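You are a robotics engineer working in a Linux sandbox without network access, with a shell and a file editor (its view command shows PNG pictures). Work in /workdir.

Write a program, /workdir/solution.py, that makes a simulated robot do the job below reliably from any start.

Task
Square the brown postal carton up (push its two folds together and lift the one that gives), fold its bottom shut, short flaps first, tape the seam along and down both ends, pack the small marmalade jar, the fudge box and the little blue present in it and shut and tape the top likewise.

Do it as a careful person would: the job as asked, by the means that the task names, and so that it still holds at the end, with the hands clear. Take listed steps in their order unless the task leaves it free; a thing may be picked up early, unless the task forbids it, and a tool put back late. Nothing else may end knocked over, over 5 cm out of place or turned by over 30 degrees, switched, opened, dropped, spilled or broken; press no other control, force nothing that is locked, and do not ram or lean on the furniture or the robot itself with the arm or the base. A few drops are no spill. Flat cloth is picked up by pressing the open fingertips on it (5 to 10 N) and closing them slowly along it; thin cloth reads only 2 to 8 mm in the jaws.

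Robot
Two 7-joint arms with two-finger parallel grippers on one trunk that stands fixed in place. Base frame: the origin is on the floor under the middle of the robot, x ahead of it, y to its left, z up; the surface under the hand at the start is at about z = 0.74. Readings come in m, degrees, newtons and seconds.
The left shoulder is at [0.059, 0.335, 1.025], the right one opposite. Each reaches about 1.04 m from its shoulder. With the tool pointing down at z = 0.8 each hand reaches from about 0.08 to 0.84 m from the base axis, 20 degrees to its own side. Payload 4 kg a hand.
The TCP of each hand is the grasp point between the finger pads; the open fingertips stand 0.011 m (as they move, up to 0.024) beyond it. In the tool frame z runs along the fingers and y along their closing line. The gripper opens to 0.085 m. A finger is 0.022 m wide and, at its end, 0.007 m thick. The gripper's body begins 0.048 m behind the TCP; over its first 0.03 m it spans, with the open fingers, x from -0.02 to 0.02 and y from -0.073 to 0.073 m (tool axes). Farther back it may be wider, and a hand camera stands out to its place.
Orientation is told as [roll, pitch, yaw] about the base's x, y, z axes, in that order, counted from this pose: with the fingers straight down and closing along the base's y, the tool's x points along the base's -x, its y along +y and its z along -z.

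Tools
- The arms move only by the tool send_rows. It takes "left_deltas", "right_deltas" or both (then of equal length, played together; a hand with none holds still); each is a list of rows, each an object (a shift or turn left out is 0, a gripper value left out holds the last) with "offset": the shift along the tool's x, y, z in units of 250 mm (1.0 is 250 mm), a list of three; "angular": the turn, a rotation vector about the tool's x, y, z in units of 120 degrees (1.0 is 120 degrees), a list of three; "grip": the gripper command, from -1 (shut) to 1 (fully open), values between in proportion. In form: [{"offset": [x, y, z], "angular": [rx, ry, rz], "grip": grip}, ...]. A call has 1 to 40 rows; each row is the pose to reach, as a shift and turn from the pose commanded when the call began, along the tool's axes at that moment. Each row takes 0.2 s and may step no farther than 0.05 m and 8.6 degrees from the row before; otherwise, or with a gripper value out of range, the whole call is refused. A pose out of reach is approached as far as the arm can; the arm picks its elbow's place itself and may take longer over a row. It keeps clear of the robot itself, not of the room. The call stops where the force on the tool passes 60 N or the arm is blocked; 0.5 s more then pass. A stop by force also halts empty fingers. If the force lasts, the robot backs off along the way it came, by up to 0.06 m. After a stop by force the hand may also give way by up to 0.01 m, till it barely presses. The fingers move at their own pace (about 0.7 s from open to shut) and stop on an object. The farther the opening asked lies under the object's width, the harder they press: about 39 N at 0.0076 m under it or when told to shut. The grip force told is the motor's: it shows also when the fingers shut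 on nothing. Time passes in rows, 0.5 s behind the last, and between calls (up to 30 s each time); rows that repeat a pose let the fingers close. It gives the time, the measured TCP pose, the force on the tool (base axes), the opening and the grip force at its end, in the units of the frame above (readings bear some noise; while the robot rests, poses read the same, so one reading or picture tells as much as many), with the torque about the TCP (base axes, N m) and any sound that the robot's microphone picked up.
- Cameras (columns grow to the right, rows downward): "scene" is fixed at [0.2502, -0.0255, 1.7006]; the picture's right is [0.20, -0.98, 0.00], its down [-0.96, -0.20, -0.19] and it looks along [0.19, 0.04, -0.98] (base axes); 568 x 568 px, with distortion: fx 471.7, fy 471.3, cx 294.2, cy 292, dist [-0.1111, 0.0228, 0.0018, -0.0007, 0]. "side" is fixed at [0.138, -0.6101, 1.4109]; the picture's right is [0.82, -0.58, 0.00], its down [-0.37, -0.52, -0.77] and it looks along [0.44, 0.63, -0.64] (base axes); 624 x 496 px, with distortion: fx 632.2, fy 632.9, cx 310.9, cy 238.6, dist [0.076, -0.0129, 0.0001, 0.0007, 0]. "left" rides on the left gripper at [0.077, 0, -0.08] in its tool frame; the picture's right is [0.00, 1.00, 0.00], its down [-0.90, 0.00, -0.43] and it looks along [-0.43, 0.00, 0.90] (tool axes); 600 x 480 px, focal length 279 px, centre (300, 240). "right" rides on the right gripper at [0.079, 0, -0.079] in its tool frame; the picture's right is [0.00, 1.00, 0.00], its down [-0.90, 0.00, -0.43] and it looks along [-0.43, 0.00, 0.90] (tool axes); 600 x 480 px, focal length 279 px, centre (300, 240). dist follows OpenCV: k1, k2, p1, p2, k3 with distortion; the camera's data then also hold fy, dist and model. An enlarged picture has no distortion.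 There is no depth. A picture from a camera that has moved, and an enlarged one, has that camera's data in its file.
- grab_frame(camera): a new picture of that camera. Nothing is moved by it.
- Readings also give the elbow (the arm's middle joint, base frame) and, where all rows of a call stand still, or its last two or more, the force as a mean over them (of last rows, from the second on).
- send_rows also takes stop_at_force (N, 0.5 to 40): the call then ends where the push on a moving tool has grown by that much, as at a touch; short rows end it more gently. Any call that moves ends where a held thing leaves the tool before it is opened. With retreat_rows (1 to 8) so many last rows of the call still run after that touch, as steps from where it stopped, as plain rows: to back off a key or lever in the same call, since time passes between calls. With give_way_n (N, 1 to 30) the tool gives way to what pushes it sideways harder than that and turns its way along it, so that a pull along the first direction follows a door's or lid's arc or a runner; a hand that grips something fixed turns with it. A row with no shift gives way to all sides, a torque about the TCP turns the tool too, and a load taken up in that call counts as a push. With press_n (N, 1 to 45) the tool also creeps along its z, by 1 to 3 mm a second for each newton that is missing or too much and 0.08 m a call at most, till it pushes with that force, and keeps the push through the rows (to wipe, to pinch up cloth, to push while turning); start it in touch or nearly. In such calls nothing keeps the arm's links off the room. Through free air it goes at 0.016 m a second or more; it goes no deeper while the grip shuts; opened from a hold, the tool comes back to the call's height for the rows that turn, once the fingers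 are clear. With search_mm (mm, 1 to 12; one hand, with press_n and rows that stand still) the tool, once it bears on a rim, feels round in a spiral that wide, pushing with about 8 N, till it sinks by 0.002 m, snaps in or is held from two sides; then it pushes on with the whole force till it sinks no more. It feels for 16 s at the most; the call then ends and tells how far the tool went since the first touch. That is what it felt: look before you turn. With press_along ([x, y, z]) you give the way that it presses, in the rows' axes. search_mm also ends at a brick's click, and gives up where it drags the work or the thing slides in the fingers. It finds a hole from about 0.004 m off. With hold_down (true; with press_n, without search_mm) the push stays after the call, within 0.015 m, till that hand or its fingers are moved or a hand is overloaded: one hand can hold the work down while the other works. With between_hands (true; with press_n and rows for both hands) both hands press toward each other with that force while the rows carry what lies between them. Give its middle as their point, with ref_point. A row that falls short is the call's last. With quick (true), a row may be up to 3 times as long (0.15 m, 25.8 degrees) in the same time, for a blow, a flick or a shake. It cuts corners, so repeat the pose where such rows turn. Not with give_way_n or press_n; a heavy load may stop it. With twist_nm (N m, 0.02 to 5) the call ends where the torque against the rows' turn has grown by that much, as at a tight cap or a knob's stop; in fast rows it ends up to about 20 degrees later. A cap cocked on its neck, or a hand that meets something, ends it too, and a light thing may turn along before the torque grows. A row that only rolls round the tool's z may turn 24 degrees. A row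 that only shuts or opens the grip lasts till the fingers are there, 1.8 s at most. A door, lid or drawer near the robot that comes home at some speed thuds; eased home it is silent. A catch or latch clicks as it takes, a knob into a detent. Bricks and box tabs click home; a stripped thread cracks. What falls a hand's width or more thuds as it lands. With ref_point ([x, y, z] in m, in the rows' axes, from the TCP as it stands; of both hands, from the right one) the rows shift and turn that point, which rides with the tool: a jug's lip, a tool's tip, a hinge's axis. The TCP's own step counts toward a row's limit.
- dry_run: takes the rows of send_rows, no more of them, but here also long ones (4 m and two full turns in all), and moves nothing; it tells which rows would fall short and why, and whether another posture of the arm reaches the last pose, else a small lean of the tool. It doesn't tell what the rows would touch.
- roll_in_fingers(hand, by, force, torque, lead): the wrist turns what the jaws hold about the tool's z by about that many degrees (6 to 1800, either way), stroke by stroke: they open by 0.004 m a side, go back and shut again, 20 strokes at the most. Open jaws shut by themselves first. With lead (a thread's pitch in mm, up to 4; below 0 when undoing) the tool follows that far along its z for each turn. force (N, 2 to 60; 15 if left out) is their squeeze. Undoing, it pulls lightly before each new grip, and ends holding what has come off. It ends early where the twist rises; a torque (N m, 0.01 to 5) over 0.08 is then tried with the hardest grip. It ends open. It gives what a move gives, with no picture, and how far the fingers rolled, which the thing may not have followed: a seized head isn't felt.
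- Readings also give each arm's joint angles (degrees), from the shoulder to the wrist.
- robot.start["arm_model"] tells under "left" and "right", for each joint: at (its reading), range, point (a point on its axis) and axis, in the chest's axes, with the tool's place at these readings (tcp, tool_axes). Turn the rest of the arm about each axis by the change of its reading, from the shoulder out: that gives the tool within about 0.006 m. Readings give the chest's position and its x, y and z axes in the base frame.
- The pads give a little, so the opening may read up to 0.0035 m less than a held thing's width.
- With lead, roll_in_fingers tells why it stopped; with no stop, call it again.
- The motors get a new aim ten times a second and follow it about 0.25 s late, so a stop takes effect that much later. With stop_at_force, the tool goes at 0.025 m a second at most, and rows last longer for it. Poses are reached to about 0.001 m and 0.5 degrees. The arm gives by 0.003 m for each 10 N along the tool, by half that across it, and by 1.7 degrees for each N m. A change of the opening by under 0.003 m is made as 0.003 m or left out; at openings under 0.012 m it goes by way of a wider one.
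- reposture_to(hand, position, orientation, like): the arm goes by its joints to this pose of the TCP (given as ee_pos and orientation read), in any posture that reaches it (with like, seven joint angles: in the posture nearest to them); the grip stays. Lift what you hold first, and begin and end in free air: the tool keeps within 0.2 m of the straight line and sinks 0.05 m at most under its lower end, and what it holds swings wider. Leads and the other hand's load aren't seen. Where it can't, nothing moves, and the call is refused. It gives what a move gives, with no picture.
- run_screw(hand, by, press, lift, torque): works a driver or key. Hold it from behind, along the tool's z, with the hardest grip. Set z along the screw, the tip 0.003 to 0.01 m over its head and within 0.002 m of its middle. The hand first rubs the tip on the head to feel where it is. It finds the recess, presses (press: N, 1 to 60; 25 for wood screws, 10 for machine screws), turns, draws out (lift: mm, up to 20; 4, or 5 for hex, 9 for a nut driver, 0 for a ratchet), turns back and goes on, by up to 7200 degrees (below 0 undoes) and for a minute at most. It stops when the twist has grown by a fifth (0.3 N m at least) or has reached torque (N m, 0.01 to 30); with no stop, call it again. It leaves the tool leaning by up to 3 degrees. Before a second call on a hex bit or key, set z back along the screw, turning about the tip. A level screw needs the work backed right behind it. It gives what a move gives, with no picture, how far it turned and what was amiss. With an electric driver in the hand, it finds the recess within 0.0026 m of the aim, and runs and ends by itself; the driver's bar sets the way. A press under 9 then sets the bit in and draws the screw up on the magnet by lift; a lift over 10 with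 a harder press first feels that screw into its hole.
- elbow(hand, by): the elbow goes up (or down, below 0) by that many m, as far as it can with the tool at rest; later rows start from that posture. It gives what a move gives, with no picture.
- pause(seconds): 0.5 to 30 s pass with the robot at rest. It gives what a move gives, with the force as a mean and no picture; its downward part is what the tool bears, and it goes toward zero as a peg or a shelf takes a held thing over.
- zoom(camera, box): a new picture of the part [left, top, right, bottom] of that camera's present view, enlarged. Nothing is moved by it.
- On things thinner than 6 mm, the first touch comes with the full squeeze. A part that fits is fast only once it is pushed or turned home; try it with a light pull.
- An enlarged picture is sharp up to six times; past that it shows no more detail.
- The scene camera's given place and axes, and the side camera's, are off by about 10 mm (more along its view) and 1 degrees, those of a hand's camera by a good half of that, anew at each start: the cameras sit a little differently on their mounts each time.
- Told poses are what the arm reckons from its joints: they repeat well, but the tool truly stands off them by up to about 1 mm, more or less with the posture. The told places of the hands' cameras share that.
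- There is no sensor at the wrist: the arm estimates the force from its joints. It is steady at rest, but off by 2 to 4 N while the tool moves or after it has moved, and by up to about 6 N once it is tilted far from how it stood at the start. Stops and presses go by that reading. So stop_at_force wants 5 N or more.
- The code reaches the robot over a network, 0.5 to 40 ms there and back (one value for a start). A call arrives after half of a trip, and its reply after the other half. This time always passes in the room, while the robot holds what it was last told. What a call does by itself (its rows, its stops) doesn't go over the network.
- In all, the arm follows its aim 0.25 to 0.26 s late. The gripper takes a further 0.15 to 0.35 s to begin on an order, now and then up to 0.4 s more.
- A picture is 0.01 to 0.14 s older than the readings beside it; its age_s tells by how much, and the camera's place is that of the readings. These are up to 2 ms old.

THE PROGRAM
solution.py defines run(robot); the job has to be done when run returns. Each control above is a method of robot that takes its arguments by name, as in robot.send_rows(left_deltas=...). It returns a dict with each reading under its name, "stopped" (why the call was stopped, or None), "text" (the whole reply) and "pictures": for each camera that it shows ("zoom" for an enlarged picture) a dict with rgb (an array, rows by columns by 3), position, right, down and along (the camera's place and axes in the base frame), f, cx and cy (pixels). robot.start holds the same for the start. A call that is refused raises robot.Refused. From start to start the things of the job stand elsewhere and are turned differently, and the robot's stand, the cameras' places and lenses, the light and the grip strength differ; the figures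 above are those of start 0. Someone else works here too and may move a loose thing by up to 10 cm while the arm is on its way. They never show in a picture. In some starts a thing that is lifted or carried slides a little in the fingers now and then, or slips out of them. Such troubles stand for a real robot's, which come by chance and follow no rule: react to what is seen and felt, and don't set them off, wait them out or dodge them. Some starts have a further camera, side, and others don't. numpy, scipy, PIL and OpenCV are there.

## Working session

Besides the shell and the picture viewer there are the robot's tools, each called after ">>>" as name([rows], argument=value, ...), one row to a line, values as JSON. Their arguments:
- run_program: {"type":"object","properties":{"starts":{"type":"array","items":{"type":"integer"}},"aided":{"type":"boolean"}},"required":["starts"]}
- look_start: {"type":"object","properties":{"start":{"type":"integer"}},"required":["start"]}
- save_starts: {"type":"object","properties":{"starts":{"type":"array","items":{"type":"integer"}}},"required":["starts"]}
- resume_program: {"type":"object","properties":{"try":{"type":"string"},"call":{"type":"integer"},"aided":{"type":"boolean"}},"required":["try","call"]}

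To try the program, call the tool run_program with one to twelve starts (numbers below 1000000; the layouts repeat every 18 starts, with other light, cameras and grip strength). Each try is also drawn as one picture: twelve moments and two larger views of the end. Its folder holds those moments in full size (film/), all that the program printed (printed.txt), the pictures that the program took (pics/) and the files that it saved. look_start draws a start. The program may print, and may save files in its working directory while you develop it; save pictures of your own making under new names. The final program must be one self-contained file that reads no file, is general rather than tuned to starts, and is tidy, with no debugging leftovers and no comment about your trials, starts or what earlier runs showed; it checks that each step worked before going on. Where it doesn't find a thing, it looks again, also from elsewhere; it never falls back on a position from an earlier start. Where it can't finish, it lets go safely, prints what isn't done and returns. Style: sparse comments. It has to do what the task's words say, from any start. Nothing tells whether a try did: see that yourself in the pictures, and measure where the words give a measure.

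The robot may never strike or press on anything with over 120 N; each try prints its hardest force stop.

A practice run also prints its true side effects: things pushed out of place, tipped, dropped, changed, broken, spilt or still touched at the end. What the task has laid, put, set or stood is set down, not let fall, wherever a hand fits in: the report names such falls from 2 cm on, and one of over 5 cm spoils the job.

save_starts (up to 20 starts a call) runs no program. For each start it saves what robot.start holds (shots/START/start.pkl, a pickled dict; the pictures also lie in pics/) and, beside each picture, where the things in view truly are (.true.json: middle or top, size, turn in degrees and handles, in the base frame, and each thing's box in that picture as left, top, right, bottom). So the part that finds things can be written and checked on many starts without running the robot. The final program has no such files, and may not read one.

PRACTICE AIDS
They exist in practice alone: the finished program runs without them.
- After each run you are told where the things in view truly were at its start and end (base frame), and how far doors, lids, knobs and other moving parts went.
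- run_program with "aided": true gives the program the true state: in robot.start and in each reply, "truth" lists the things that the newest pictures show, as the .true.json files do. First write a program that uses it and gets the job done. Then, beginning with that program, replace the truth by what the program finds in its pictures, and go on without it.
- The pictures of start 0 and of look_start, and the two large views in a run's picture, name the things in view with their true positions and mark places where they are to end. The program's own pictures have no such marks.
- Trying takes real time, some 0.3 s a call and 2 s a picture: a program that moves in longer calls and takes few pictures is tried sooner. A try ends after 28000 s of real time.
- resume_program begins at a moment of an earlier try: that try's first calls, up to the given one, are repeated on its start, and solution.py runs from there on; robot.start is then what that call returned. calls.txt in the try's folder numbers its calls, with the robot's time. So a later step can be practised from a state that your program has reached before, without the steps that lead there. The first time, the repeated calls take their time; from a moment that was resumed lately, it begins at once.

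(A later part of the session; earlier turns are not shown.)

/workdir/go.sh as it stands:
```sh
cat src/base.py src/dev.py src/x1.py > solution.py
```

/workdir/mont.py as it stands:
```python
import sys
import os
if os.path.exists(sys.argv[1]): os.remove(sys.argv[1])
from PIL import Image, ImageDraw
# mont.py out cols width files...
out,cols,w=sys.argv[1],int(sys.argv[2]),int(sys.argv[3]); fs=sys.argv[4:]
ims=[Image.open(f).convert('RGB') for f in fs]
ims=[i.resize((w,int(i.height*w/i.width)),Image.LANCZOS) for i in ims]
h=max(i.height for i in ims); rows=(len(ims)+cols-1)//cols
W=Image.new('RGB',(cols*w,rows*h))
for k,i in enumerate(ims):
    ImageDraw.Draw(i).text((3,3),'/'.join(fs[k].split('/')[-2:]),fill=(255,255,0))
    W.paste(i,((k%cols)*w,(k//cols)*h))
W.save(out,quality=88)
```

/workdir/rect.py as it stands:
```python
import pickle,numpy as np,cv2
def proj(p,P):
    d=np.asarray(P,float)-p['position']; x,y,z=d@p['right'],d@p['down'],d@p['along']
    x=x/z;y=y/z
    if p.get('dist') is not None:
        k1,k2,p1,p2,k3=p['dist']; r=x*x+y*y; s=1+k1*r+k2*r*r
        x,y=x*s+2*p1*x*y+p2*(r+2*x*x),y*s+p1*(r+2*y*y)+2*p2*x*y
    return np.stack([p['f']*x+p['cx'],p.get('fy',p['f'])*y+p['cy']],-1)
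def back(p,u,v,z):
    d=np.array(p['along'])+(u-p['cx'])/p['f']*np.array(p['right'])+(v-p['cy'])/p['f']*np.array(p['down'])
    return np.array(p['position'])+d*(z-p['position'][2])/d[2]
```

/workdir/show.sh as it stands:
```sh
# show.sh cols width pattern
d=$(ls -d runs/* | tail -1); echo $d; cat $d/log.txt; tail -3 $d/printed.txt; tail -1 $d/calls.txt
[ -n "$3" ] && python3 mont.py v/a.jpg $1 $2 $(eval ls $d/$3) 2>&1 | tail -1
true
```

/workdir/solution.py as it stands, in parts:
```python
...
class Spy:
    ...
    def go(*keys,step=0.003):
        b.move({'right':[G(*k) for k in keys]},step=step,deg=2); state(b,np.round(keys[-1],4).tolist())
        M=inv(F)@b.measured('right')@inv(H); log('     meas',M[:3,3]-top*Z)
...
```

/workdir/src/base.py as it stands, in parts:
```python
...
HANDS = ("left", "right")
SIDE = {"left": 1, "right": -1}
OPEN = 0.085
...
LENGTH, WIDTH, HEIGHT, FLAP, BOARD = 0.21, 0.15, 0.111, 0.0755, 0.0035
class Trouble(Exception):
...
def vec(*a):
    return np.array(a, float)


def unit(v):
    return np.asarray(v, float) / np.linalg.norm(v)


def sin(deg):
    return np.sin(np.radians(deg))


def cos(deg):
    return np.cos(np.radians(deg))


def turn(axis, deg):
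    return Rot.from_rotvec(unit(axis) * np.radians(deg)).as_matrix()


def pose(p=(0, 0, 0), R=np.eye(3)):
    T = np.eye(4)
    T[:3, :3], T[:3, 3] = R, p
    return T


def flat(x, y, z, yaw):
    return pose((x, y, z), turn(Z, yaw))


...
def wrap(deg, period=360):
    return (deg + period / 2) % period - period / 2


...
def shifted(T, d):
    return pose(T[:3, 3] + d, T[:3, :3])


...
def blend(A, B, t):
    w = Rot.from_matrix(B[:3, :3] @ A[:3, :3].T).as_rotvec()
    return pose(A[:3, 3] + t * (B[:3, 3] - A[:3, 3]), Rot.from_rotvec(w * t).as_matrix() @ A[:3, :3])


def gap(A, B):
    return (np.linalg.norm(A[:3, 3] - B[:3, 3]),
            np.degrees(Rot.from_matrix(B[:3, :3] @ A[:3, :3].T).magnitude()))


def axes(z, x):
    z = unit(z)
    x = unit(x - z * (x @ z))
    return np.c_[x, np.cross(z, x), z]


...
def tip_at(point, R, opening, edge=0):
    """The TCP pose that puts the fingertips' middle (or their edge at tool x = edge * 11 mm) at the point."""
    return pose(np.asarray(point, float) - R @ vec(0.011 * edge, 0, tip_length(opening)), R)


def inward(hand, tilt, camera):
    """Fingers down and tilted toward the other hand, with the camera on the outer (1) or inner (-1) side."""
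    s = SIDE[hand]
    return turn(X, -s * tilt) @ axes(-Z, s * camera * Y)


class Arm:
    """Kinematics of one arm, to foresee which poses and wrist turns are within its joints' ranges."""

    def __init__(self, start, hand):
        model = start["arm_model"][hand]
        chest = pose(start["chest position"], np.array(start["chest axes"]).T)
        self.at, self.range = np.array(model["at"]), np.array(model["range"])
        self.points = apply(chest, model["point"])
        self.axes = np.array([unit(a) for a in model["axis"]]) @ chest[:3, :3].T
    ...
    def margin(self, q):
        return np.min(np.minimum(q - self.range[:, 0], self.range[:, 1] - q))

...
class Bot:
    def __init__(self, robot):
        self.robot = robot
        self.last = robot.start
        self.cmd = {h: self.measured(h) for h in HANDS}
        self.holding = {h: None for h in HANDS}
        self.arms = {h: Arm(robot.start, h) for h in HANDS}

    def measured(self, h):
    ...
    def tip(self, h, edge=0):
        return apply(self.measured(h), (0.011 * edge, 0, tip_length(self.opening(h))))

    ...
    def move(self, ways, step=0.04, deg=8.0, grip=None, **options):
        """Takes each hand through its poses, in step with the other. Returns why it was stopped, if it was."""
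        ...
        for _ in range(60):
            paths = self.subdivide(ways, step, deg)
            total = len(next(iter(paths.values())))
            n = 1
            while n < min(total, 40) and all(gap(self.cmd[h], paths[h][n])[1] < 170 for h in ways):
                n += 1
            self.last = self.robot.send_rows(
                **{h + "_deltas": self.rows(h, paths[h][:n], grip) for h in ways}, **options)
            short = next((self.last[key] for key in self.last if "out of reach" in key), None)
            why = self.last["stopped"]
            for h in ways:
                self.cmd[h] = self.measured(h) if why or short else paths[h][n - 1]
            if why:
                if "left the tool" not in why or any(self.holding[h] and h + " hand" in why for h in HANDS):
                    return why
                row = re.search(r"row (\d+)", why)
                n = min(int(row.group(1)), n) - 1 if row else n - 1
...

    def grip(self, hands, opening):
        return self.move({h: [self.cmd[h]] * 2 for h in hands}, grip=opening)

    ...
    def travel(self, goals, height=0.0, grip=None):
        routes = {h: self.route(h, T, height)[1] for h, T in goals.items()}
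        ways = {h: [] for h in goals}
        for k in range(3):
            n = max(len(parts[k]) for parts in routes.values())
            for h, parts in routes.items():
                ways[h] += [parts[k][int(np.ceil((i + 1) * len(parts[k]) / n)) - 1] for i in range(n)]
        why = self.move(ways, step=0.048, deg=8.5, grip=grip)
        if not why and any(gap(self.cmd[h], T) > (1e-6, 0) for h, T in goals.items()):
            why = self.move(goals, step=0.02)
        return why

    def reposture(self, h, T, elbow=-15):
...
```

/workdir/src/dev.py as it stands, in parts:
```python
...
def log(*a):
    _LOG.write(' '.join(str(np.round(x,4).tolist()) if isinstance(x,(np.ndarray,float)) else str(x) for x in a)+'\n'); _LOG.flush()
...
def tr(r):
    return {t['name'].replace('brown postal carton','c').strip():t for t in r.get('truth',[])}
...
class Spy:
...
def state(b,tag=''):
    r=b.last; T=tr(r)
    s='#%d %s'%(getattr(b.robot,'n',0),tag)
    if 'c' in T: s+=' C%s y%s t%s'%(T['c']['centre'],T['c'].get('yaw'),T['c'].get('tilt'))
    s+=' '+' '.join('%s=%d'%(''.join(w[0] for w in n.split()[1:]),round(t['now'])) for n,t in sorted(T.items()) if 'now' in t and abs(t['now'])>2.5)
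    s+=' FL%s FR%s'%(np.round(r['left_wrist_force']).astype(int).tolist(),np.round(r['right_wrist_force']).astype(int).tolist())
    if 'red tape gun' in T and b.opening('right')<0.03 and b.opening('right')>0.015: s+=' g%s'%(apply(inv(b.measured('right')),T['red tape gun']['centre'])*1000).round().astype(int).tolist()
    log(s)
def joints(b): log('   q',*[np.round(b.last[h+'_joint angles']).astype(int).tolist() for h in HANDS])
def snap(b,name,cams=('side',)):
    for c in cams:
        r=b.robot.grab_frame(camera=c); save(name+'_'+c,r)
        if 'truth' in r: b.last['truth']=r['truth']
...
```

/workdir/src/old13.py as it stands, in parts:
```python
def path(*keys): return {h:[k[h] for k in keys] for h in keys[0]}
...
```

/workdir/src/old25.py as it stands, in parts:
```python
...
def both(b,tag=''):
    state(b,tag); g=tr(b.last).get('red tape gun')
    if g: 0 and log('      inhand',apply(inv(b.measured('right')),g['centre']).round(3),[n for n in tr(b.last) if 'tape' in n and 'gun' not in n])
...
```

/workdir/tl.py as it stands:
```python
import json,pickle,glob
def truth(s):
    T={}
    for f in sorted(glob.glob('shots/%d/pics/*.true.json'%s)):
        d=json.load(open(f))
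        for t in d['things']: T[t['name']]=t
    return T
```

```bash
cd /workdir && cat > lay.py <<'EOF'
import numpy as np,cv2,pickle
from tl import truth
from rect import proj
def rectp(c,sx,sy,yaw):
    a=np.radians(yaw);R=np.array([[np.cos(a),-np.sin(a)],[np.sin(a),np.cos(a)]])
    return np.array(c[:2])+np.array([[1,1],[1,-1],[-1,-1],[-1,1]])*[sx/2,sy/2]@R.T
if __name__=='__main__':
    tiles=[]
    for s in range(18):
        T=truth(s); st=pickle.load(open(f'shots/{s}/start.pkl','rb')); p=st['pictures']['scene']
        k=220; xs=1.1-np.arange(int(1.1*k))/k; ys=0.55-np.arange(int(1.45*k))/k
        P=np.stack(np.broadcast_arrays(xs[:,None],ys[None],0.74),-1); uv=proj(p,P).astype('f4')
        im=cv2.remap(p['rgb'][...,::-1].copy(),uv[...,0],uv[...,1],cv2.INTER_LINEAR)
        px=lambda Q:np.stack([(0.55-Q[:,1])*k,(1.1-Q[:,0])*k],-1).astype('i4')
        for n,col in(('red present tray',(0,0,255)),('red tape gun',(0,160,255)),('carton leaflet',(255,0,0))):
            if n in T: t=T[n]; cv2.polylines(im,[px(rectp(t['centre'],*t['size'][:2],t['yaw']))],True,col,1)
        cv2.polylines(im,[px(rectp((.43,-.21),.217,.157,14))],True,(0,200,0),1)
        cv2.putText(im,str(s),(3,18),0,0.6,(0,255,255),2); tiles.append(im)
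    cv2.imwrite('v/a.jpg',np.vstack([np.hstack((tiles+[tiles[0]*0]*2)[i:i+5]) for i in range(0,20,5)]))
EOF
python3 lay.py
```

```text
(no output)
```

View /workdir/v/a.jpg

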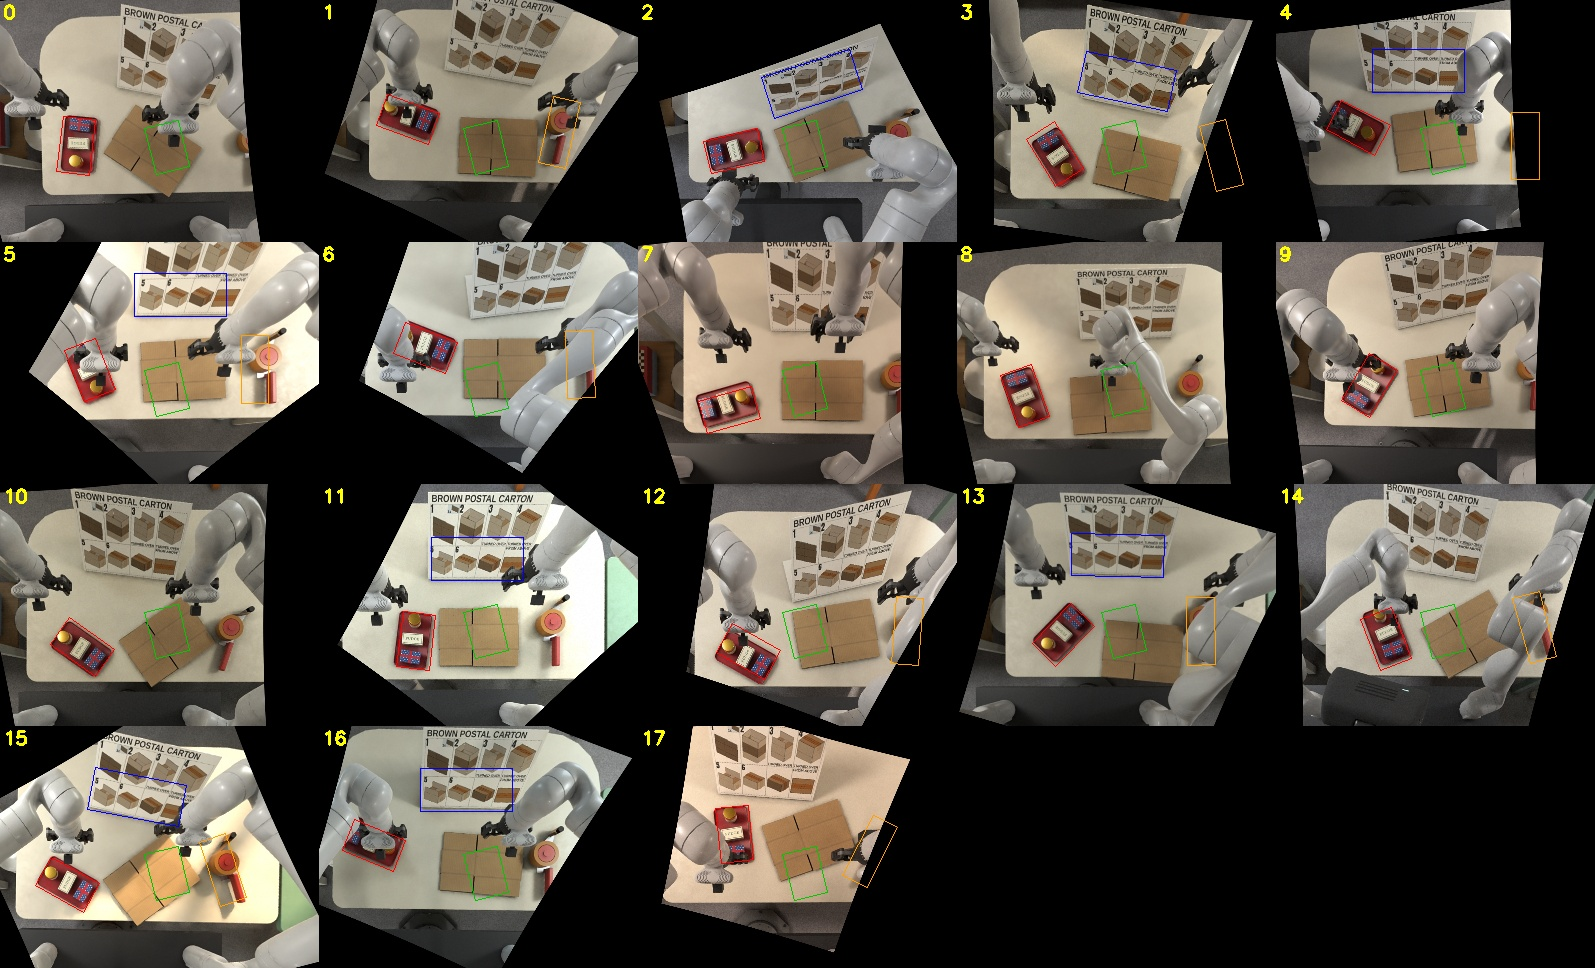

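```bash
cd /workdir && grep -h "stopped in row" runs/031_start11/texts.txt | cut -c1-400 | head -2; python3 - <<'EOF'
import sys,pickle,numpy as np; sys.path.insert(0,'.')
from tl import truth
T=pickle.load(open('runs/033_start11/a_side.pkl','rb'))['truth']
for t in T:
    if 'carton' in t['name']: print({a:b for a,b in t.items() if a not in('box','foot_top_z')})
for s in range(18):
    T=truth(s); st=pickle.load(open(f'shots/{s}/start.pkl','rb')); p=st['pictures']['left']
    print(s,[round(np.hypot(T[n]['centre'][0]-.059,T[n]['centre'][1]-.335),2) for n in T if n in('small marmalade jar','fudge box','little blue present')],p['f'],p['rgb'].shape,p.get('dist'),p.get('model'),st['pictures']['right']['f'],st['pictures']['scene'].get('model'))
EOF
```

```text
{'name': 'brown postal carton', 'centre': [0.407, -0.146, 0.871], 'size': [0.21, 0.111, 0.004], 'yaw': -149.0, 'tilt': 90}
{'name': 'brown postal carton inside', 'top': [0.447, -0.211, 0.921], 'size': [0.198, 0.138], 'yaw': -149.0}
{'name': 'brown postal carton right wall', 'centre': [0.353, -0.268, 0.871], 'moves': 'turns', 'axis': [0.0, 0.0, 1.0], 'pivot': [0.318, -0.202, 0.871], 'now': 87.4, 'shut_open': [90.0, 0.0]}
{'name': 'brown postal carton right bottom flap', 'centre': [0.385, -0.25, 0.916], 'handles': [[0.4, -0.215, 0.91]], 'moves': 'turns', 'axis': [-0.48, 0.88, 0.0], 'pivot': [0.353, -0.268, 0.923], 'now': 101.2, 'shut_open': [90.0, 0.0]}
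{'name': 'brown postal carton right top flap', 'centre': [0.353, -0.268, 0.782], 'handles': [[0.353, -0.268, 0.752]], 'moves': 'turns', 'axis': [0.48, -0.88, 0.0], 'pivot': [0.353, -0.268, 0.82], 'now': -0.0, 'shut_open': [90.0, 0.0]}
{'name': 'brown postal carton back bottom flap', 'centre': [0.461, -0.248, 0.927], 'handles': [[0.417, -0.24, 0.926]], 'moves': 'turns', 'axis': [-0.85, -0.52, 0.0], 'pivot': [0.481, -0.28, 0.927], 'now': 90.6, 'shut_open': [90.0, 0.0]}
{'name': 'brown postal carton front bottom flap', 'centre': [0.427, -0.178, 0.927], 'handles': [[0.471, -0.186, 0.926]], 'moves': 'turns', 'axis': [0.85, 0.52, 0.0], 'pivot': [0.407, -0.146, 0.927], 'now': 90.6, 'shut_open': [90.0, 0.0]}
{'name': 'brown postal carton back wall', 'centre': [0.481, -0.28, 0.871], 'moves': 'turns', 'axis': [0.0, 0.0, 1.0], 'pivot': [0.39, -0.333, 0.871], 'now': 92.6, 'shut_open': [90.0, 0.0]}
{'name': 'brown postal carton left bottom flap', 'centre': [0.503, -0.175, 0.914], 'handles': [[0.489, -0.21, 0.908]], 'moves': 'turns', 'axis': [0.48, -0.88, 0.0], 'pivot': [0.535, -0.158, 0.923], 'now': 103.2, 'shut_open': [90.0, 0.0]}
{'name': 'brown postal carton front top flap', 'centre': [0.407, -0.146, 0.778], 'handles': [[0.407, -0.146, 0.748]], 'moves': 'turns', 'axis': [-0.85, -0.52, 0.0], 'pivot': [0.407, -0.146, 0.816], 'now': 0.5, 'shut_open': [90.0, 0.0]}
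{'name': 'brown postal carton back top flap', 'centre': [0.481, -0.28, 0.778], 'handles': [[0.48, -0.279, 0.748]], 'moves': 'turns', 'axis': [0.85, 0.52, 0.0], 'pivot': [0.481, -0.28, 0.816], 'now': 1.2, 'shut_open': [90.0, 0.0]}
0 [np.float64(0.32), np.float64(0.4), np.float64(0.48)] 279.0 (480, 600, 3) None None 279.0 radial
1 [np.float64(0.54), np.float64(0.53), np.float64(0.54)] 279.0 (480, 600, 3) None None 279.0 radial
2 [np.float64(0.48), np.float64(0.42), np.float64(0.37)] 279.0 (480, 600, 3) None None 279.0 radial
3 [np.float64(0.39), np.float64(0.41), np.float64(0.45)] 279.0 (480, 600, 3) None None 279.0 radial
4 [np.float64(0.48), np.float64(0.49), np.float64(0.51)] 279.0 (480, 600, 3) None None 279.0 radial
5 [np.float64(0.44), np.float64(0.5), np.float64(0.56)] 279.0 (480, 600, 3) None None 279.0 radial
6 [np.float64(0.62), np.float64(0.62), np.float64(0.63)] 279.0 (480, 600, 3) None None 279.0 radial
7 [np.float64(0.41), np.float64(0.34), np.float64(0.28)] 279.0 (480, 600, 3) None None 279.0 radial
8 [np.float64(0.29), np.float64(0.35), np.float64(0.42)] 279.0 (480, 600, 3) None None 279.0 radial
9 [np.float64(0.52), np.float64(0.44), np.float64(0.36)] 279.0 (480, 600, 3) None None 279.0 radial
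10 [np.float64(0.36), np.float64(0.34), np.float64(0.34)] 279.0 (480, 600, 3) None None 279.0 radial
11 [np.float64(0.47), np.float64(0.4), np.float64(0.33)] 279.0 (480, 600, 3) None None 279.0 radial
12 [np.float64(0.39), np.float64(0.4), np.float64(0.43)] 279.0 (480, 600, 3) None None 279.0 radial
13 [np.float64(0.37), np.float64(0.44), np.float64(0.52)] 279.0 (480, 600, 3) None None 279.0 radial
14 [np.float64(0.48), np.float64(0.44), np.float64(0.41)] 279.0 (480, 600, 3) None None 279.0 radial
15 [np.float64(0.36), np.float64(0.33), np.float64(0.32)] 279.0 (480, 600, 3) None None 279.0 radial
16 [np.float64(0.48), np.float64(0.5), np.float64(0.53)] 279.0 (480, 600, 3) None None 279.0 radial
17 [np.float64(0.66), np.float64(0.59), np.float64(0.52)] 279.0 (480, 600, 3) None None 279.0 radial
```

```bash
cd /workdir && python3 - <<'EOF'
s=open('src/base.py').read()
s=s.replace('''        self.holding = {h: None for h in HANDS}
''','''        self.holding = {h: None for h in HANDS}
        self.heard = ""
''')
s=s.replace('''            short = next(''','''            self.heard += self.last.get("heard", "") + " "
            short = next(''')
s=s.replace('''    def grip(self, hands''','''    def go(self, ways, step=0.04, **options):
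        why = self.move(ways, step, **options)
        if why:
            raise Trouble(why)

    def grip(self, hands''')
s=s.replace('''        why = self.move(ways, step=0.048, deg=8.5, grip=grip)
        if not why and any(gap(self.cmd[h], T) > (1e-6, 0) for h, T in goals.items()):
            why = self.move(goals, step=0.02)
        return why
''','''        self.go(ways, 0.048, deg=8.5, grip=grip)
''')
s=s.replace('''class Arm:''','''def both(make):
    return {h: make(h, SIDE[h]) for h in HANDS}


def chain(keys):
    keys = list(keys)
    return {h: [k[h] for k in keys] for h in keys[0]}


class Arm:''')
open('src/base.py','w').write(s)
EOF
cat > src/job.py <<'EOF'

LYING, BOTTOM_UP, UPRIGHT = LENGTH / 2 + BOARD, HEIGHT / 2 + FLAP, (HEIGHT + BOARD) / 2


class Job:
    def __init__(self, robot):
        self.bot = Bot(robot)
        self.table = 0.74

    def stand_by(self, F):
        level = shifted(F, Z * (self.table - F[2, 3]))
        self.bot.travel(both(lambda h, s: level @ pose((0, s * 0.21, 0.31), inward(h, 50, -1))), grip=OPEN)

    def square(self, F):
        bot, w = self.bot, 0.05

        def hinge(a):
            return blend(F @ pose((0, (WIDTH - LENGTH) / 2, BOARD)), self.work @ pose((0, WIDTH / 2, BOARD)),
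                         np.clip((a - 30) / 55, 0, 1))

        def folds(a, press, lift=0.0):
            short = np.interp(a, [0, 25, 60], [0, 25, 7])
            left = LENGTH * vec(0, cos(a - short), sin(a - short)) + lift * Z
            right = WIDTH * vec(0, -cos(short), sin(short)) + lift * Z
            d = unit(left - right) * press / 2
            return {"left": hinge(a) @ tip_at(left - d, inward("left", 11, -1), w, 1),
                    "right": hinge(a) @ tip_at(right + d, inward("right", max(12, a - short - 34), -1), w, 1)}

        def bend(a, press):
            return hinge(90) @ tip_at((LENGTH - press) * vec(0, cos(a), sin(a)),
                                      inward("left", np.interp(a, [90, 130], [11, 0]), -1), w, 1)

        bot.travel(folds(2, -0.016, 0.1), self.table + 0.2, grip=w)
        dbg(self, "hover")
        bot.go(folds(2, -0.016), 0.01)
        bot.go(chain(folds(*k) for k in ((2, 0.008), (5, 0.012), (5, 0.03), (10, 0.03), (15, 0.024), (25, 0.016))), 0.003)
        dbg(self, "25", np.linalg.norm(bot.tip("left", 1) - bot.tip("right", 1)))
        for seg in ((30, 35, 40, 45), (50, 55, 60), (70, 80, 90)):
            bot.go(chain(folds(a, np.interp(a, [25, 60, 90], [0.016, 0.008, 0.005])) for a in seg), 0.008, deg=4)
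            dbg(self, seg[-1])
        bot.go({"left": [bend(90, 0.001), bend(95, 0.001)],
                "right": [shifted(bot.cmd["right"], self.work[:3, :3] @ d) for d in ((0, -0.004, 0), (0, -0.05, 0.06))]}, 0.008)
        dbg(self, 95)
        bot.go({"right": shifted(bot.cmd["right"], self.work[:3, :3] @ (0, -0.1, 0.17))})
        for a in (105, 115, 125, 130, 133):
            bot.go({"left": bend(a, 0.001)}, 0.006)
            dbg(self, a)
        bot.go({"left": [bend(120, 0), bend(105, -0.002), bend(90, -0.003), bend(75, -0.003), bend(70, -0.03)]}, 0.01)
        dbg(self, "off")
        self.stand_by(self.work)

    def quarter_turn(self, F, height, swing=-45, offset=0.0):
        """Clamps the long walls, turns the near end up and sets the carton down at the work place."""
        bot = self.bot

        def clamp(M, out):
            M = M @ pose((offset, 0, 0), turn(Y, swing))
            return both(lambda h, s: M @ tip_at((0, s * (WIDTH / 2 + BOARD + out), 0), inward(h, 56, -1), OPEN, 1))

        def turned(a, lift):
            M = blend(F, self.work, a / 90)
            M[2, 3] = self.table + (F[2, 3] - self.table) * cos(a) + height * sin(a) + lift
            return M @ pose(R=turn(Y, a))

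        bot.travel(clamp(shifted(F, 0.05 * Z), 0.04), grip=OPEN)
        bot.go(clamp(F, 0.02), 0.02)
        bot.go(clamp(F, -0.004), 0.004)
        dbg(self, "clamped")
        bot.go(chain(clamp(turned(a, 0.012), -0.004) for a in range(0, 91, 10)), 0.015, deg=5)
        dbg(self, "turned")
        bot.go(clamp(turned(90, 0.001), -0.004), 0.003)
        dbg(self, "down")
        bot.go(chain([clamp(turned(90, 0.001), 0.015), clamp(turned(90, 0.05), 0.04)]), 0.008)
        self.stand_by(self.work)

    def fold_short(self, F):
        bot = self.bot

        def fingers(a, off=0.0):
            r, out = np.interp(a, [20, 70], [0.055, 0.042]), BOARD / 2 + off
            x = (LENGTH + BOARD) / 2 - r * sin(a) + out * cos(a)
            z = HEIGHT / 2 - BOARD + r * cos(a) + out * sin(a)
            tilts = {"left": turn(X, -np.interp(a, [30, 100], [22, 10])) @ turn(Y, 5),
                     "right": turn(Y, -np.interp(a, [100, 145], [22, 12]))}
            return both(lambda h, s: F @ tip_at((s * x, 0, z), tilts[h] @ axes(-Z, X), 0,
                                                s * np.interp(a, [70, 90], [-1, 1])))

        bot.travel(fingers(0, 0.02), F[2, 3] + 0.2, grip=0)
        dbg(self, "short0")
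        for seg in ((0, 15, 30), (45, 60), (75, 90), (105, 120), (135, 145)):
            bot.go(chain(map(fingers, seg)), 0.006)
            dbg(self, seg[-1])
        bot.go(chain([fingers(120), fingers(90), fingers(60, 0.005), fingers(50, 0.04)]), 0.012)
        bot.go({h: shifted(T, 0.05 * Z) for h, T in bot.cmd.items()})
        self.stand_by(F)

    def fold_long(self, F):
        bot, w = self.bot, 0.07

        def fingers(a, off=0.0):
            r, out = np.interp(a, [40, 70], [0.06, 0.04]), BOARD / 2 + off
            y = (WIDTH + BOARD) / 2 - r * sin(a) + out * cos(a)
            z = HEIGHT / 2 + r * cos(a) + out * sin(a)
            return both(lambda h, s: F @ tip_at((0, s * y, z), inward(h, 40, -1), w, np.interp(a, [45, 55], [1, -1])))

        bot.travel(fingers(0, 0.025), grip=w)
        for seg in ((0, 15, 30), (45, 55, 65), (75, 90), (100,)):
            bot.go(chain(map(fingers, seg)), 0.006)
            dbg(self, seg[-1])
        bot.go(chain([fingers(70), fingers(45), fingers(25, 0.01)]), 0.012)
        self.stand_by(F)
EOF
cat > src/x1.py <<'EOF'

def dbg(j,tag,*a):
    b=j.bot; state(b,str(tag)+' '+' '.join(str(np.round(x,4)) for x in a))
    m=[(h,np.round(b.last[h+'_joint angles']).astype(int).tolist()) for h in HANDS if b.arms[h].margin(np.array(b.last[h+'_joint angles']))<12]
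    if m: log('   near limit',m)
def true_frame(j,name,near=14):
    b=j.bot; T={}
    for c in ('left','right','side'):
        snap(b,name,(c,)); T.update(tr(b.last))
    state(b,name); joints(b)
    c=T['c']; m=(np.array(c['centre'])+T['c back wall']['centre'])/2
    d=np.array(c['centre'])-T['c back wall']['centre']
    yaw=near+wrap(np.degrees(np.arctan2(d[1],d[0]))-90-near,180)
    if abs(T['c back wall']['axis'][2])>0.9: yaw=near+wrap(c['yaw']-near,180)
    log('   frame',m,yaw,b.last['clock'])
    return flat(*m,yaw)
def run(robot):
    j=Job(Spy(robot)); j.work=flat(0.43,-0.21,0.74,14)
    snap(j.bot,'s',('scene',))
    j.square(flat(0.4,-0.19,0.74,0))
    j.quarter_turn(true_frame(j,'a'),BOTTOM_UP)
    j.fold_short(true_frame(j,'b'))
    j.fold_long(true_frame(j,'c'))
    true_frame(j,'d')
EOF
echo 'cat src/base.py src/job.py src/dev.py src/x1.py > solution.py' > go.sh; sed -i '2s/^/rm -f v\/a.jpg; /' show.sh; sh go.sh
```

```text
(no output)
```

>>> run_program(starts=[11], aided=true)

```text
start 11: the program crashed; ended at 44 s after 19 calls; force stops 0; side effects: none; picture: runs/034_start11/film.png
truly, at the start (base frame, m): brown postal carton middle [0.4, -0.115, 0.742], turned -90.0 degrees; small marmalade jar middle [0.466, 0.098, 0.772], turned -97.0 degrees; brown postal carton inside top [0.35, -0.115, 0.818], turned -90.0 degrees; fudge box middle [0.387, 0.108, 0.76], turned -94.0 degrees; little blue present middle [0.308, 0.118, 0.762], turned -99.0 degrees; brown postal carton back top flap middle [0.494, -0.265, 0.751], turned to 0.0 degrees (shut 90.0, open 0.0); brown postal carton right top flap middle [0.49, -0.295, 0.744], turned to -0.0 degrees (shut 90.0, open 0.0); brown postal carton back wall middle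 [0.4, -0.265, 0.751], turned to 178.0 degrees (shut 90.0, open 0.0); brown postal carton right wall middle [0.4, -0.295, 0.744], turned to 2.0 degrees (shut 90.0, open 0.0); red present tray middle [0.387, 0.108, 0.746], turned -97.0 degrees; brown postal carton front top flap middle [0.494, -0.115, 0.742], turned to 0.0 degrees (shut 90.0, open 0.0); brown postal carton left top flap middle [0.49, -0.085, 0.748], turned to 0.0 degrees (shut 90.0, open 0.0); brown postal carton back bottom flap middle [0.306, -0.265, 0.751], turned to 0.0 degrees (shut 90.0, open 0.0); brown postal carton left wall middle [0.4, -0.085, 0.748], turned to 2.0 degrees (shut 90.0, open 0.0); brown postal carton right bottom flap middle [0.31, -0.295, 0.744], turned to -0.0 degrees (shut 90.0, open 0.0); carton leaflet middle [0.76, -0.17, 0.873], turned -90.0 degrees
truly, at the end (base frame, m): brown postal carton middle [0.463, -0.281, 0.742], turned -87.0 degrees; small marmalade jar middle [0.466, 0.098, 0.772], turned -97.0 degrees; brown postal carton inside top [0.413, -0.283, 0.818], turned -87.0 degrees; fudge box middle [0.387, 0.108, 0.76], turned -94.0 degrees; little blue present middle [0.308, 0.118, 0.762], turned -99.0 degrees; brown postal carton back wall middle [0.467, -0.381, 0.857], turned to 132.0 degrees (shut 90.0, open 0.0); brown postal carton back top flap middle [0.561, -0.377, 0.857], turned to 0.6 degrees (shut 90.0, open 0.0); brown postal carton back bottom flap middle [0.374, -0.386, 0.857], turned to 0.4 degrees (shut 90.0, open 0.0); brown postal carton right wall middle [0.47, -0.437, 0.798], turned to 48.0 degrees (shut 90.0, open 0.0); brown postal carton right top flap middle [0.56, -0.433, 0.798], turned to -0.1 degrees (shut 90.0, open 0.0); brown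 postal carton right bottom flap middle [0.38, -0.441, 0.798], turned to 0.1 degrees (shut 90.0, open 0.0); red tape gun middle [0.42, -0.51, 0.769], turned 0.0 degrees; brown postal carton left wall middle [0.46, -0.225, 0.801], turned to 48.0 degrees (shut 90.0, open 0.0); brown postal carton left top flap middle [0.55, -0.22, 0.801], turned to -0.6 degrees (shut 90.0, open 0.0); red present tray middle [0.387, 0.108, 0.746], turned -97.0 degrees; brown postal carton left bottom flap middle [0.37, -0.229, 0.801], turned to 0.2 degrees (shut 90.0, open 0.0)
truly, parts that move: brown postal carton back top flap turns from 90 (shut) to 0 (open) degrees: 0 at the start, 0 to 0.6 on the way, 0.6 at the end; brown postal carton right top flap turns from 90 (shut) to 0 (open) degrees: -0 at the start, -0.1 to -0 on the way, -0.1 at the end; brown postal carton back wall turns from 90 (shut) to 0 (open) degrees: 178 at the start, 72.7 to 178 on the way, 132 at the end; brown postal carton right wall turns from 90 (shut) to 0 (open) degrees: 2 at the start, 2 to 107.3 on the way, 48 at the end; brown postal carton front top flap turns from 90 (shut) to 0 (open) degrees: 0 at the start, 0 to 0.7 on the way, 0.7 at the end; brown postal carton left top flap turns from 90 (shut) to 0 (open) degrees: 0 at the start, -0.6 to 0 on the way, -0.6 at the end; brown postal carton back bottom flap turns from 90 (shut) to 0 (open) degrees: 0 at the start, 0 to 0.4 on the way, 0.4 at the end; brown postal carton left wall turns from 90 (shut) to 0 (open) degrees: 2 at the start, 2 to 107.3 on the way, 48 at the end
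Traceback (most recent call last):
  File "solution.py", line 481, in run
    j.quarter_turn(true_frame(j,'a'),BOTTOM_UP)
                   ~~~~~~~~~~^^^^^^^
  File "solution.py", line 471, in true_frame
    c=T['c']; m=(np.array(c['centre'])+T['c back wall']['centre'])/2
      ~^^^^^
KeyError: 'c'
```

```bash
cd /workdir; bash show.sh 3 420 '[a-d]_*.png'
```

```text
runs/034_start11
#2 hover  C[0.4, -0.115, 0.742] y-90.0 t0 bw=178 FL[1, 0, 0] FR[0, 0, 1]
#4 25 0.3506 C[0.402, -0.115, 0.742] y-90.0 t0 bw=155 lw=25 rw=25 FL[1, 16, 4] FR[2, -14, 3]
#5 45  C[0.399, -0.107, 0.794] y-86.0 t30 bw=134 lw=46 rw=46 FL[0, 12, 3] FR[2, -15, 2]
#6 60  C[0.399, -0.111, 0.826] y-82.0 t53 bw=118 lw=62 rw=62 FL[2, 8, 4] FR[3, -9, 1]
#7 90  C[0.409, -0.124, 0.847] y-76.0 t83 bw=89 lw=91 rw=91 FL[-1, 2, 4] FR[0, -5, 0]
#8 95  C[0.423, -0.177, 0.849] y-75.0 t76 bw=73 lw=107 rw=107 FL[-1, 3, 2] FR[1, -1, 0]
   #9  !heard:thud
#10 105  C[0.463, -0.281, 0.742] y-87.0 t0 bw=132 lw=48 rw=48 FL[2, 0, 1] FR[0, -1, 1]
#11 115  C[0.463, -0.281, 0.742] y-87.0 t0 bw=132 lw=48 rw=48 FL[1, 2, 3] FR[0, -2, 1]
#12 125  C[0.463, -0.281, 0.742] y-87.0 t0 bw=132 lw=48 rw=48 FL[-2, 3, 1] FR[0, -1, 0]
#13 130  C[0.463, -0.281, 0.742] y-87.0 t0 bw=132 lw=48 rw=48 FL[-1, 1, 3] FR[0, -2, 0]
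   near limit [('left', [57, 68, -3, 12, 2, 100, 19])]
#14 133  C[0.463, -0.281, 0.742] y-87.0 t0 bw=132 lw=48 rw=48 FL[-1, 1, 4] FR[0, -2, 0]
   near limit [('left', [57, 73, -2, 2, 2, 104, 19])]
#15 off  C[0.463, -0.281, 0.742] y-87.0 t0 bw=132 lw=48 rw=48 FL[-1, -1, 0] FR[0, 1, 1]
#19 a bw=132 lw=48 rw=48 FL[0, -2, 0] FR[1, -2, 1]
   q [0, 6, -24, 123, -68, 38, 104] [-57, 51, -55, 66, -6, 100, 111]
    c=T['c']; m=(np.array(c['centre'])+T['c back wall']['centre'])/2
      ~^^^^^
KeyError: 'c'
19 44.3 s grab_frame
```

View /workdir/v/a.jpg

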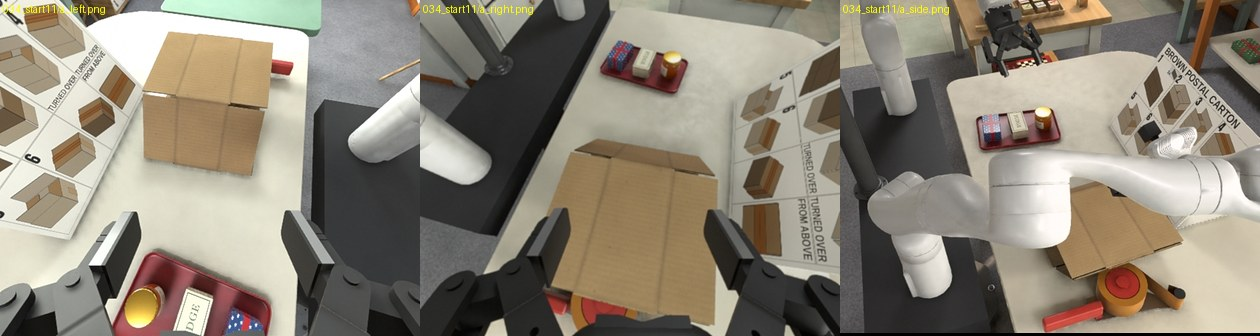

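```bash
cd /workdir && python3 - <<'EOF'
s=open('src/job.py').read()
s=s.replace('''            return blend(F @ pose((0, (WIDTH - LENGTH) / 2, BOARD)), self.work @ pose((0, WIDTH / 2, BOARD)),
                         np.clip((a - 30) / 55, 0, 1))''','''            return blend(F @ pose((0, (WIDTH - LENGTH) / 2, BOARD)), self.work @ pose((0, 0.115, BOARD)),
                         np.clip((a - 35) / 55, 0, 1))''')
a=s.index('        bot.go({"left": [bend(90'); b=s.index('        dbg(self, 95)')
s=s[:a]+'''        bot.go({"left": [bend(90, 0.001), bend(92, 0.001)],
                "right": [shifted(bot.cmd["right"], self.work[:3, 1] * d) for d in (-0.001, -0.04)]}, 0.008)
'''+s[b:]
s=s.replace('[90, 130], [11, 0]','[90, 130], [11, 6]')
s=s.replace('''        bot.go({"right": shifted(bot.cmd["right"], self.work[:3, :3] @ (0, -0.1, 0.17))})''','''        bot.go({"right": [shifted(bot.cmd["right"], self.work[:3, :3] @ d) for d in ((0, -0.01, 0.06), (0, -0.17, 0.22))]})''')
open('src/job.py','w').write(s)
s=open('src/x1.py').read()
a=s.index("    c=T['c']"); b=s.index("    log('   frame'")
s=s[:a]+'''    w=T['c back wall']; l=unit(np.array(w['centre'])-w['pivot']); ax=unit(w['axis'])
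    if 'c' in T: m=(np.array(T['c']['centre'])+w['centre'])/2
    else: m=(np.array(T['c left wall']['centre'])+T['c right wall']['centre'])/2
    if abs(ax[2])>0.9: yaw=T['c']['yaw'] if 'c' in T else T['c inside']['yaw']
    else:
        d=np.array(T['c back top flap']['pivot'])-T['c back bottom flap']['pivot']; yaw=np.degrees(np.arctan2(d[1],d[0]))
    yaw=near+wrap(yaw-near,180)
'''+s[b:]
s=s.replace("('left','right','side'):","('left','right','scene'):")
open('src/x1.py','w').write(s)
EOF
sh go.sh
```

```text
(no output)
```

>>> run_program(starts=[11], aided=true)

```text
start 11: the program crashed; ended at 57 s after 22 calls; force stops 0; side effects: parcel back is still touched; parcel back bottom is still touched; picture: runs/035_start11/film.png
truly, at the start (base frame, m): brown postal carton middle [0.4, -0.115, 0.742], turned -90.0 degrees; small marmalade jar middle [0.466, 0.098, 0.772], turned -97.0 degrees; brown postal carton inside top [0.35, -0.115, 0.818], turned -90.0 degrees; fudge box middle [0.387, 0.108, 0.76], turned -94.0 degrees; little blue present middle [0.308, 0.118, 0.762], turned -99.0 degrees; brown postal carton back top flap middle [0.494, -0.265, 0.751], turned to 0.0 degrees (shut 90.0, open 0.0); brown postal carton right top flap middle [0.49, -0.295, 0.744], turned to -0.0 degrees (shut 90.0, open 0.0); brown postal carton back wall middle [0.4, -0.265, 0.751], turned to 178.0 degrees (shut 90.0, open 0.0); brown postal carton right wall middle [0.4, -0.295, 0.744], turned to 2.0 degrees (shut 90.0, open 0.0); red present tray middle [0.387, 0.108, 0.746], turned -97.0 degrees; brown postal carton front top flap middle [0.494, -0.115, 0.742], turned to 0.0 degrees (shut 90.0, open 0.0); brown postal carton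 left top flap middle [0.49, -0.085, 0.748], turned to 0.0 degrees (shut 90.0, open 0.0); brown postal carton back bottom flap middle [0.306, -0.265, 0.751], turned to 0.0 degrees (shut 90.0, open 0.0); brown postal carton left wall middle [0.4, -0.085, 0.748], turned to 2.0 degrees (shut 90.0, open 0.0); brown postal carton right bottom flap middle [0.31, -0.295, 0.744], turned to -0.0 degrees (shut 90.0, open 0.0); carton leaflet middle [0.76, -0.17, 0.873], turned -90.0 degrees
truly, at the end (base frame, m): small marmalade jar middle [0.466, 0.098, 0.772], turned -97.0 degrees; brown postal carton inside top [0.392, -0.223, 0.84], turned -74.0 degrees; fudge box middle [0.387, 0.108, 0.76], turned -94.0 degrees; little blue present middle [0.308, 0.118, 0.762], turned -99.0 degrees; brown postal carton right wall middle [0.487, -0.389, 0.781], turned to 3.8 degrees (shut 90.0, open 0.0); brown postal carton left wall middle [0.43, -0.187, 0.768], turned to 3.8 degrees (shut 90.0, open 0.0); brown postal carton back wall middle [0.479, -0.359, 0.788], turned to 176.2 degrees (shut 90.0, open 0.0); brown postal carton right bottom flap middle [0.401, -0.413, 0.785], turned to 0.0 degrees (shut 90.0, open 0.0); brown postal carton left bottom flap middle [0.343, -0.212, 0.772], turned to 0.2 degrees (shut 90.0, open 0.0); red tape gun middle [0.42, -0.505, 0.772], turned 0.0 degrees; brown postal carton right top flap middle [0.574, -0.364, 0.777], turned to -0.0 degrees (shut 90.0, open 0.0); brown postal carton back bottom flap middle [0.389, -0.385, 0.791], turned to 0.5 degrees (shut 90.0, open 0.0); brown postal carton front bottom flap middle [0.348, -0.242, 0.766], turned to 0.0 degrees (shut 90.0, open 0.0); brown postal carton left top flap middle [0.516, -0.163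, 0.764], turned to 0.0 degrees (shut 90.0, open 0.0); brown postal carton back top flap middle [0.569, -0.333, 0.783], turned to 0.2 degrees (shut 90.0, open 0.0); brown postal carton front top flap middle [0.528, -0.191, 0.758], turned to 0.5 degrees (shut 90.0, open 0.0)
truly, parts that move: brown postal carton back top flap turns from 90 (shut) to 0 (open) degrees: 0 at the start, 0 to 0.2 on the way, 0.2 at the end; brown postal carton right top flap turns from 90 (shut) to 0 (open) degrees: -0 at the start, -0.1 to -0 on the way, -0 at the end; brown postal carton back wall turns from 90 (shut) to 0 (open) degrees: 178 at the start, 88.4 to 178 on the way, 176.2 at the end; brown postal carton right wall turns from 90 (shut) to 0 (open) degrees: 2 at the start, 2 to 91.6 on the way, 3.8 at the end; brown postal carton front top flap turns from 90 (shut) to 0 (open) degrees: 0 at the start, 0 to 0.5 on the way, 0.5 at the end; brown postal carton left top flap turns from 90 (shut) to 0 (open) degrees: 0 at the start, 0 to 0.3 on the way, 0 at the end; brown postal carton back bottom flap turns from 90 (shut) to 0 (open) degrees: 0 at the start, 0 to 0.6 on the way, 0.5 at the end; brown postal carton left wall turns from 90 (shut) to 0 (open) degrees: 2 at the start, 2 to 91.6 on the way, 3.8 at the end
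Traceback (most recent call last):
  File "solution.py", line 484, in run
    j.quarter_turn(true_frame(j,'a'),BOTTOM_UP)
    ~~~~~~~~~~~~~~^^^^^^^^^^^^^^^^^^^^^^^^^^^^^
  File "solution.py", line 365, in quarter_turn
    bot.travel(clamp(shifted(F, 0.05 * Z), 0.04), grip=OPEN)
    ~~~~~~~~~~^^^^^^^^^^^^^^^^^^^^^^^^^^^^^^^^^^^^^^^^^^^^^^
  File "solution.py", line 293, in travel
    self.go(ways, 0.048, deg=8.5, grip=grip)
    ~~~~~~~^^^^^^^^^^^^^^^^^^^^^^^^^^^^^^^^^
  File "solution.py", line 262, in go
    why = self.move(ways, step, **options)
  File "solution.py", line 255, in move
    raise Trouble("a pose is out of reach: " + short)
<run_path>.Trouble: a pose is out of reach: row 1 (row 1: joint 5, 7 at its end (1 is at the shoulder); short by 0.006 m and 5.0 degrees)
```

```bash
cd /workdir; bash show.sh 3 420 '[a-d]_*.png'
```

```text
runs/035_start11
#2 hover  C[0.4, -0.115, 0.742] y-90.0 t0 bw=178 FL[0, -1, 1] FR[0, 0, 0]
#4 25 0.3511 C[0.402, -0.115, 0.742] y-90.0 t0 bw=155 lw=25 rw=25 FL[2, 15, 5] FR[2, -14, 3]
#5 45  C[0.399, -0.107, 0.794] y-88.0 t30 bw=134 lw=46 rw=46 FL[0, 11, 3] FR[2, -14, 2]
#6 60  C[0.395, -0.101, 0.826] y-84.0 t53 bw=118 lw=62 rw=62 FL[3, 8, 3] FR[3, -9, 0]
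#7 90  C[0.4, -0.086, 0.847] y-76.0 t83 bw=88 lw=92 rw=92 FL[0, 3, 5] FR[1, -5, 1]
#8 95  C[0.408, -0.119, 0.848] y-74.0 t81 bw=91 lw=89 rw=89 FL[-2, 4, 2] FR[1, -2, 0]
   #9  !heard:thud
#10 105  C[0.434, -0.242, 0.742] y-73.0 t0 bw=142 lw=38 rw=38 FL[2, -1, 2] FR[1, -2, 2]
#11 115  C[0.434, -0.242, 0.742] y-73.0 t0 bw=142 lw=38 rw=38 FL[1, 3, 3] FR[1, -2, 2]
#12 125  C[0.434, -0.242, 0.742] y-73.0 t0 bw=142 lw=38 rw=38 FL[-2, 2, 0] FR[2, -2, 2]
#13 130  C[0.434, -0.242, 0.742] y-73.0 t0 bw=142 lw=38 rw=38 FL[-1, 0, 3] FR[2, -2, 2]
#14 133  C[0.434, -0.242, 0.742] y-73.0 t0 bw=142 lw=38 rw=38 FL[0, 0, 4] FR[2, -2, 2]
#15 off  C[0.434, -0.242, 0.742] y-73.0 t0 bw=142 lw=38 rw=38 FL[-1, -2, 0] FR[1, -1, 2]
#19 a C[0.434, -0.242, 0.742] y-73.0 t0 bw=142 lw=38 rw=38 FL[0, 1, -2] FR[1, -1, 2]
   q [-7, 7, -31, 123, -68, 38, 104] [-58, 52, -57, 66, -5, 100, 110]
   frame [0.452, -0.2985, 0.79] 17.2924 44.4
   #21  !left hand out of reach, approached as far as the arm can:row 24 (row 24: joint 5, 7 at its end (1 is at the shoulder); short by 0.006 m and 6.0 degrees)
   #22  !left hand out of reach, approached as far as the arm can:row 1 (row 1: joint 5, 7 at its end (1 is at the shoulder); short by 0.006 m and 5.0 degrees)
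  File "solution.py", line 255, in move
    raise Trouble("a pose is out of reach: " + short)
<run_path>.Trouble: a pose is out of reach: row 1 (row 1: joint 5, 7 at its end (1 is at the shoulder); short by 0.006 m and 5.0 degrees)
22 56.6 s send_rows
```

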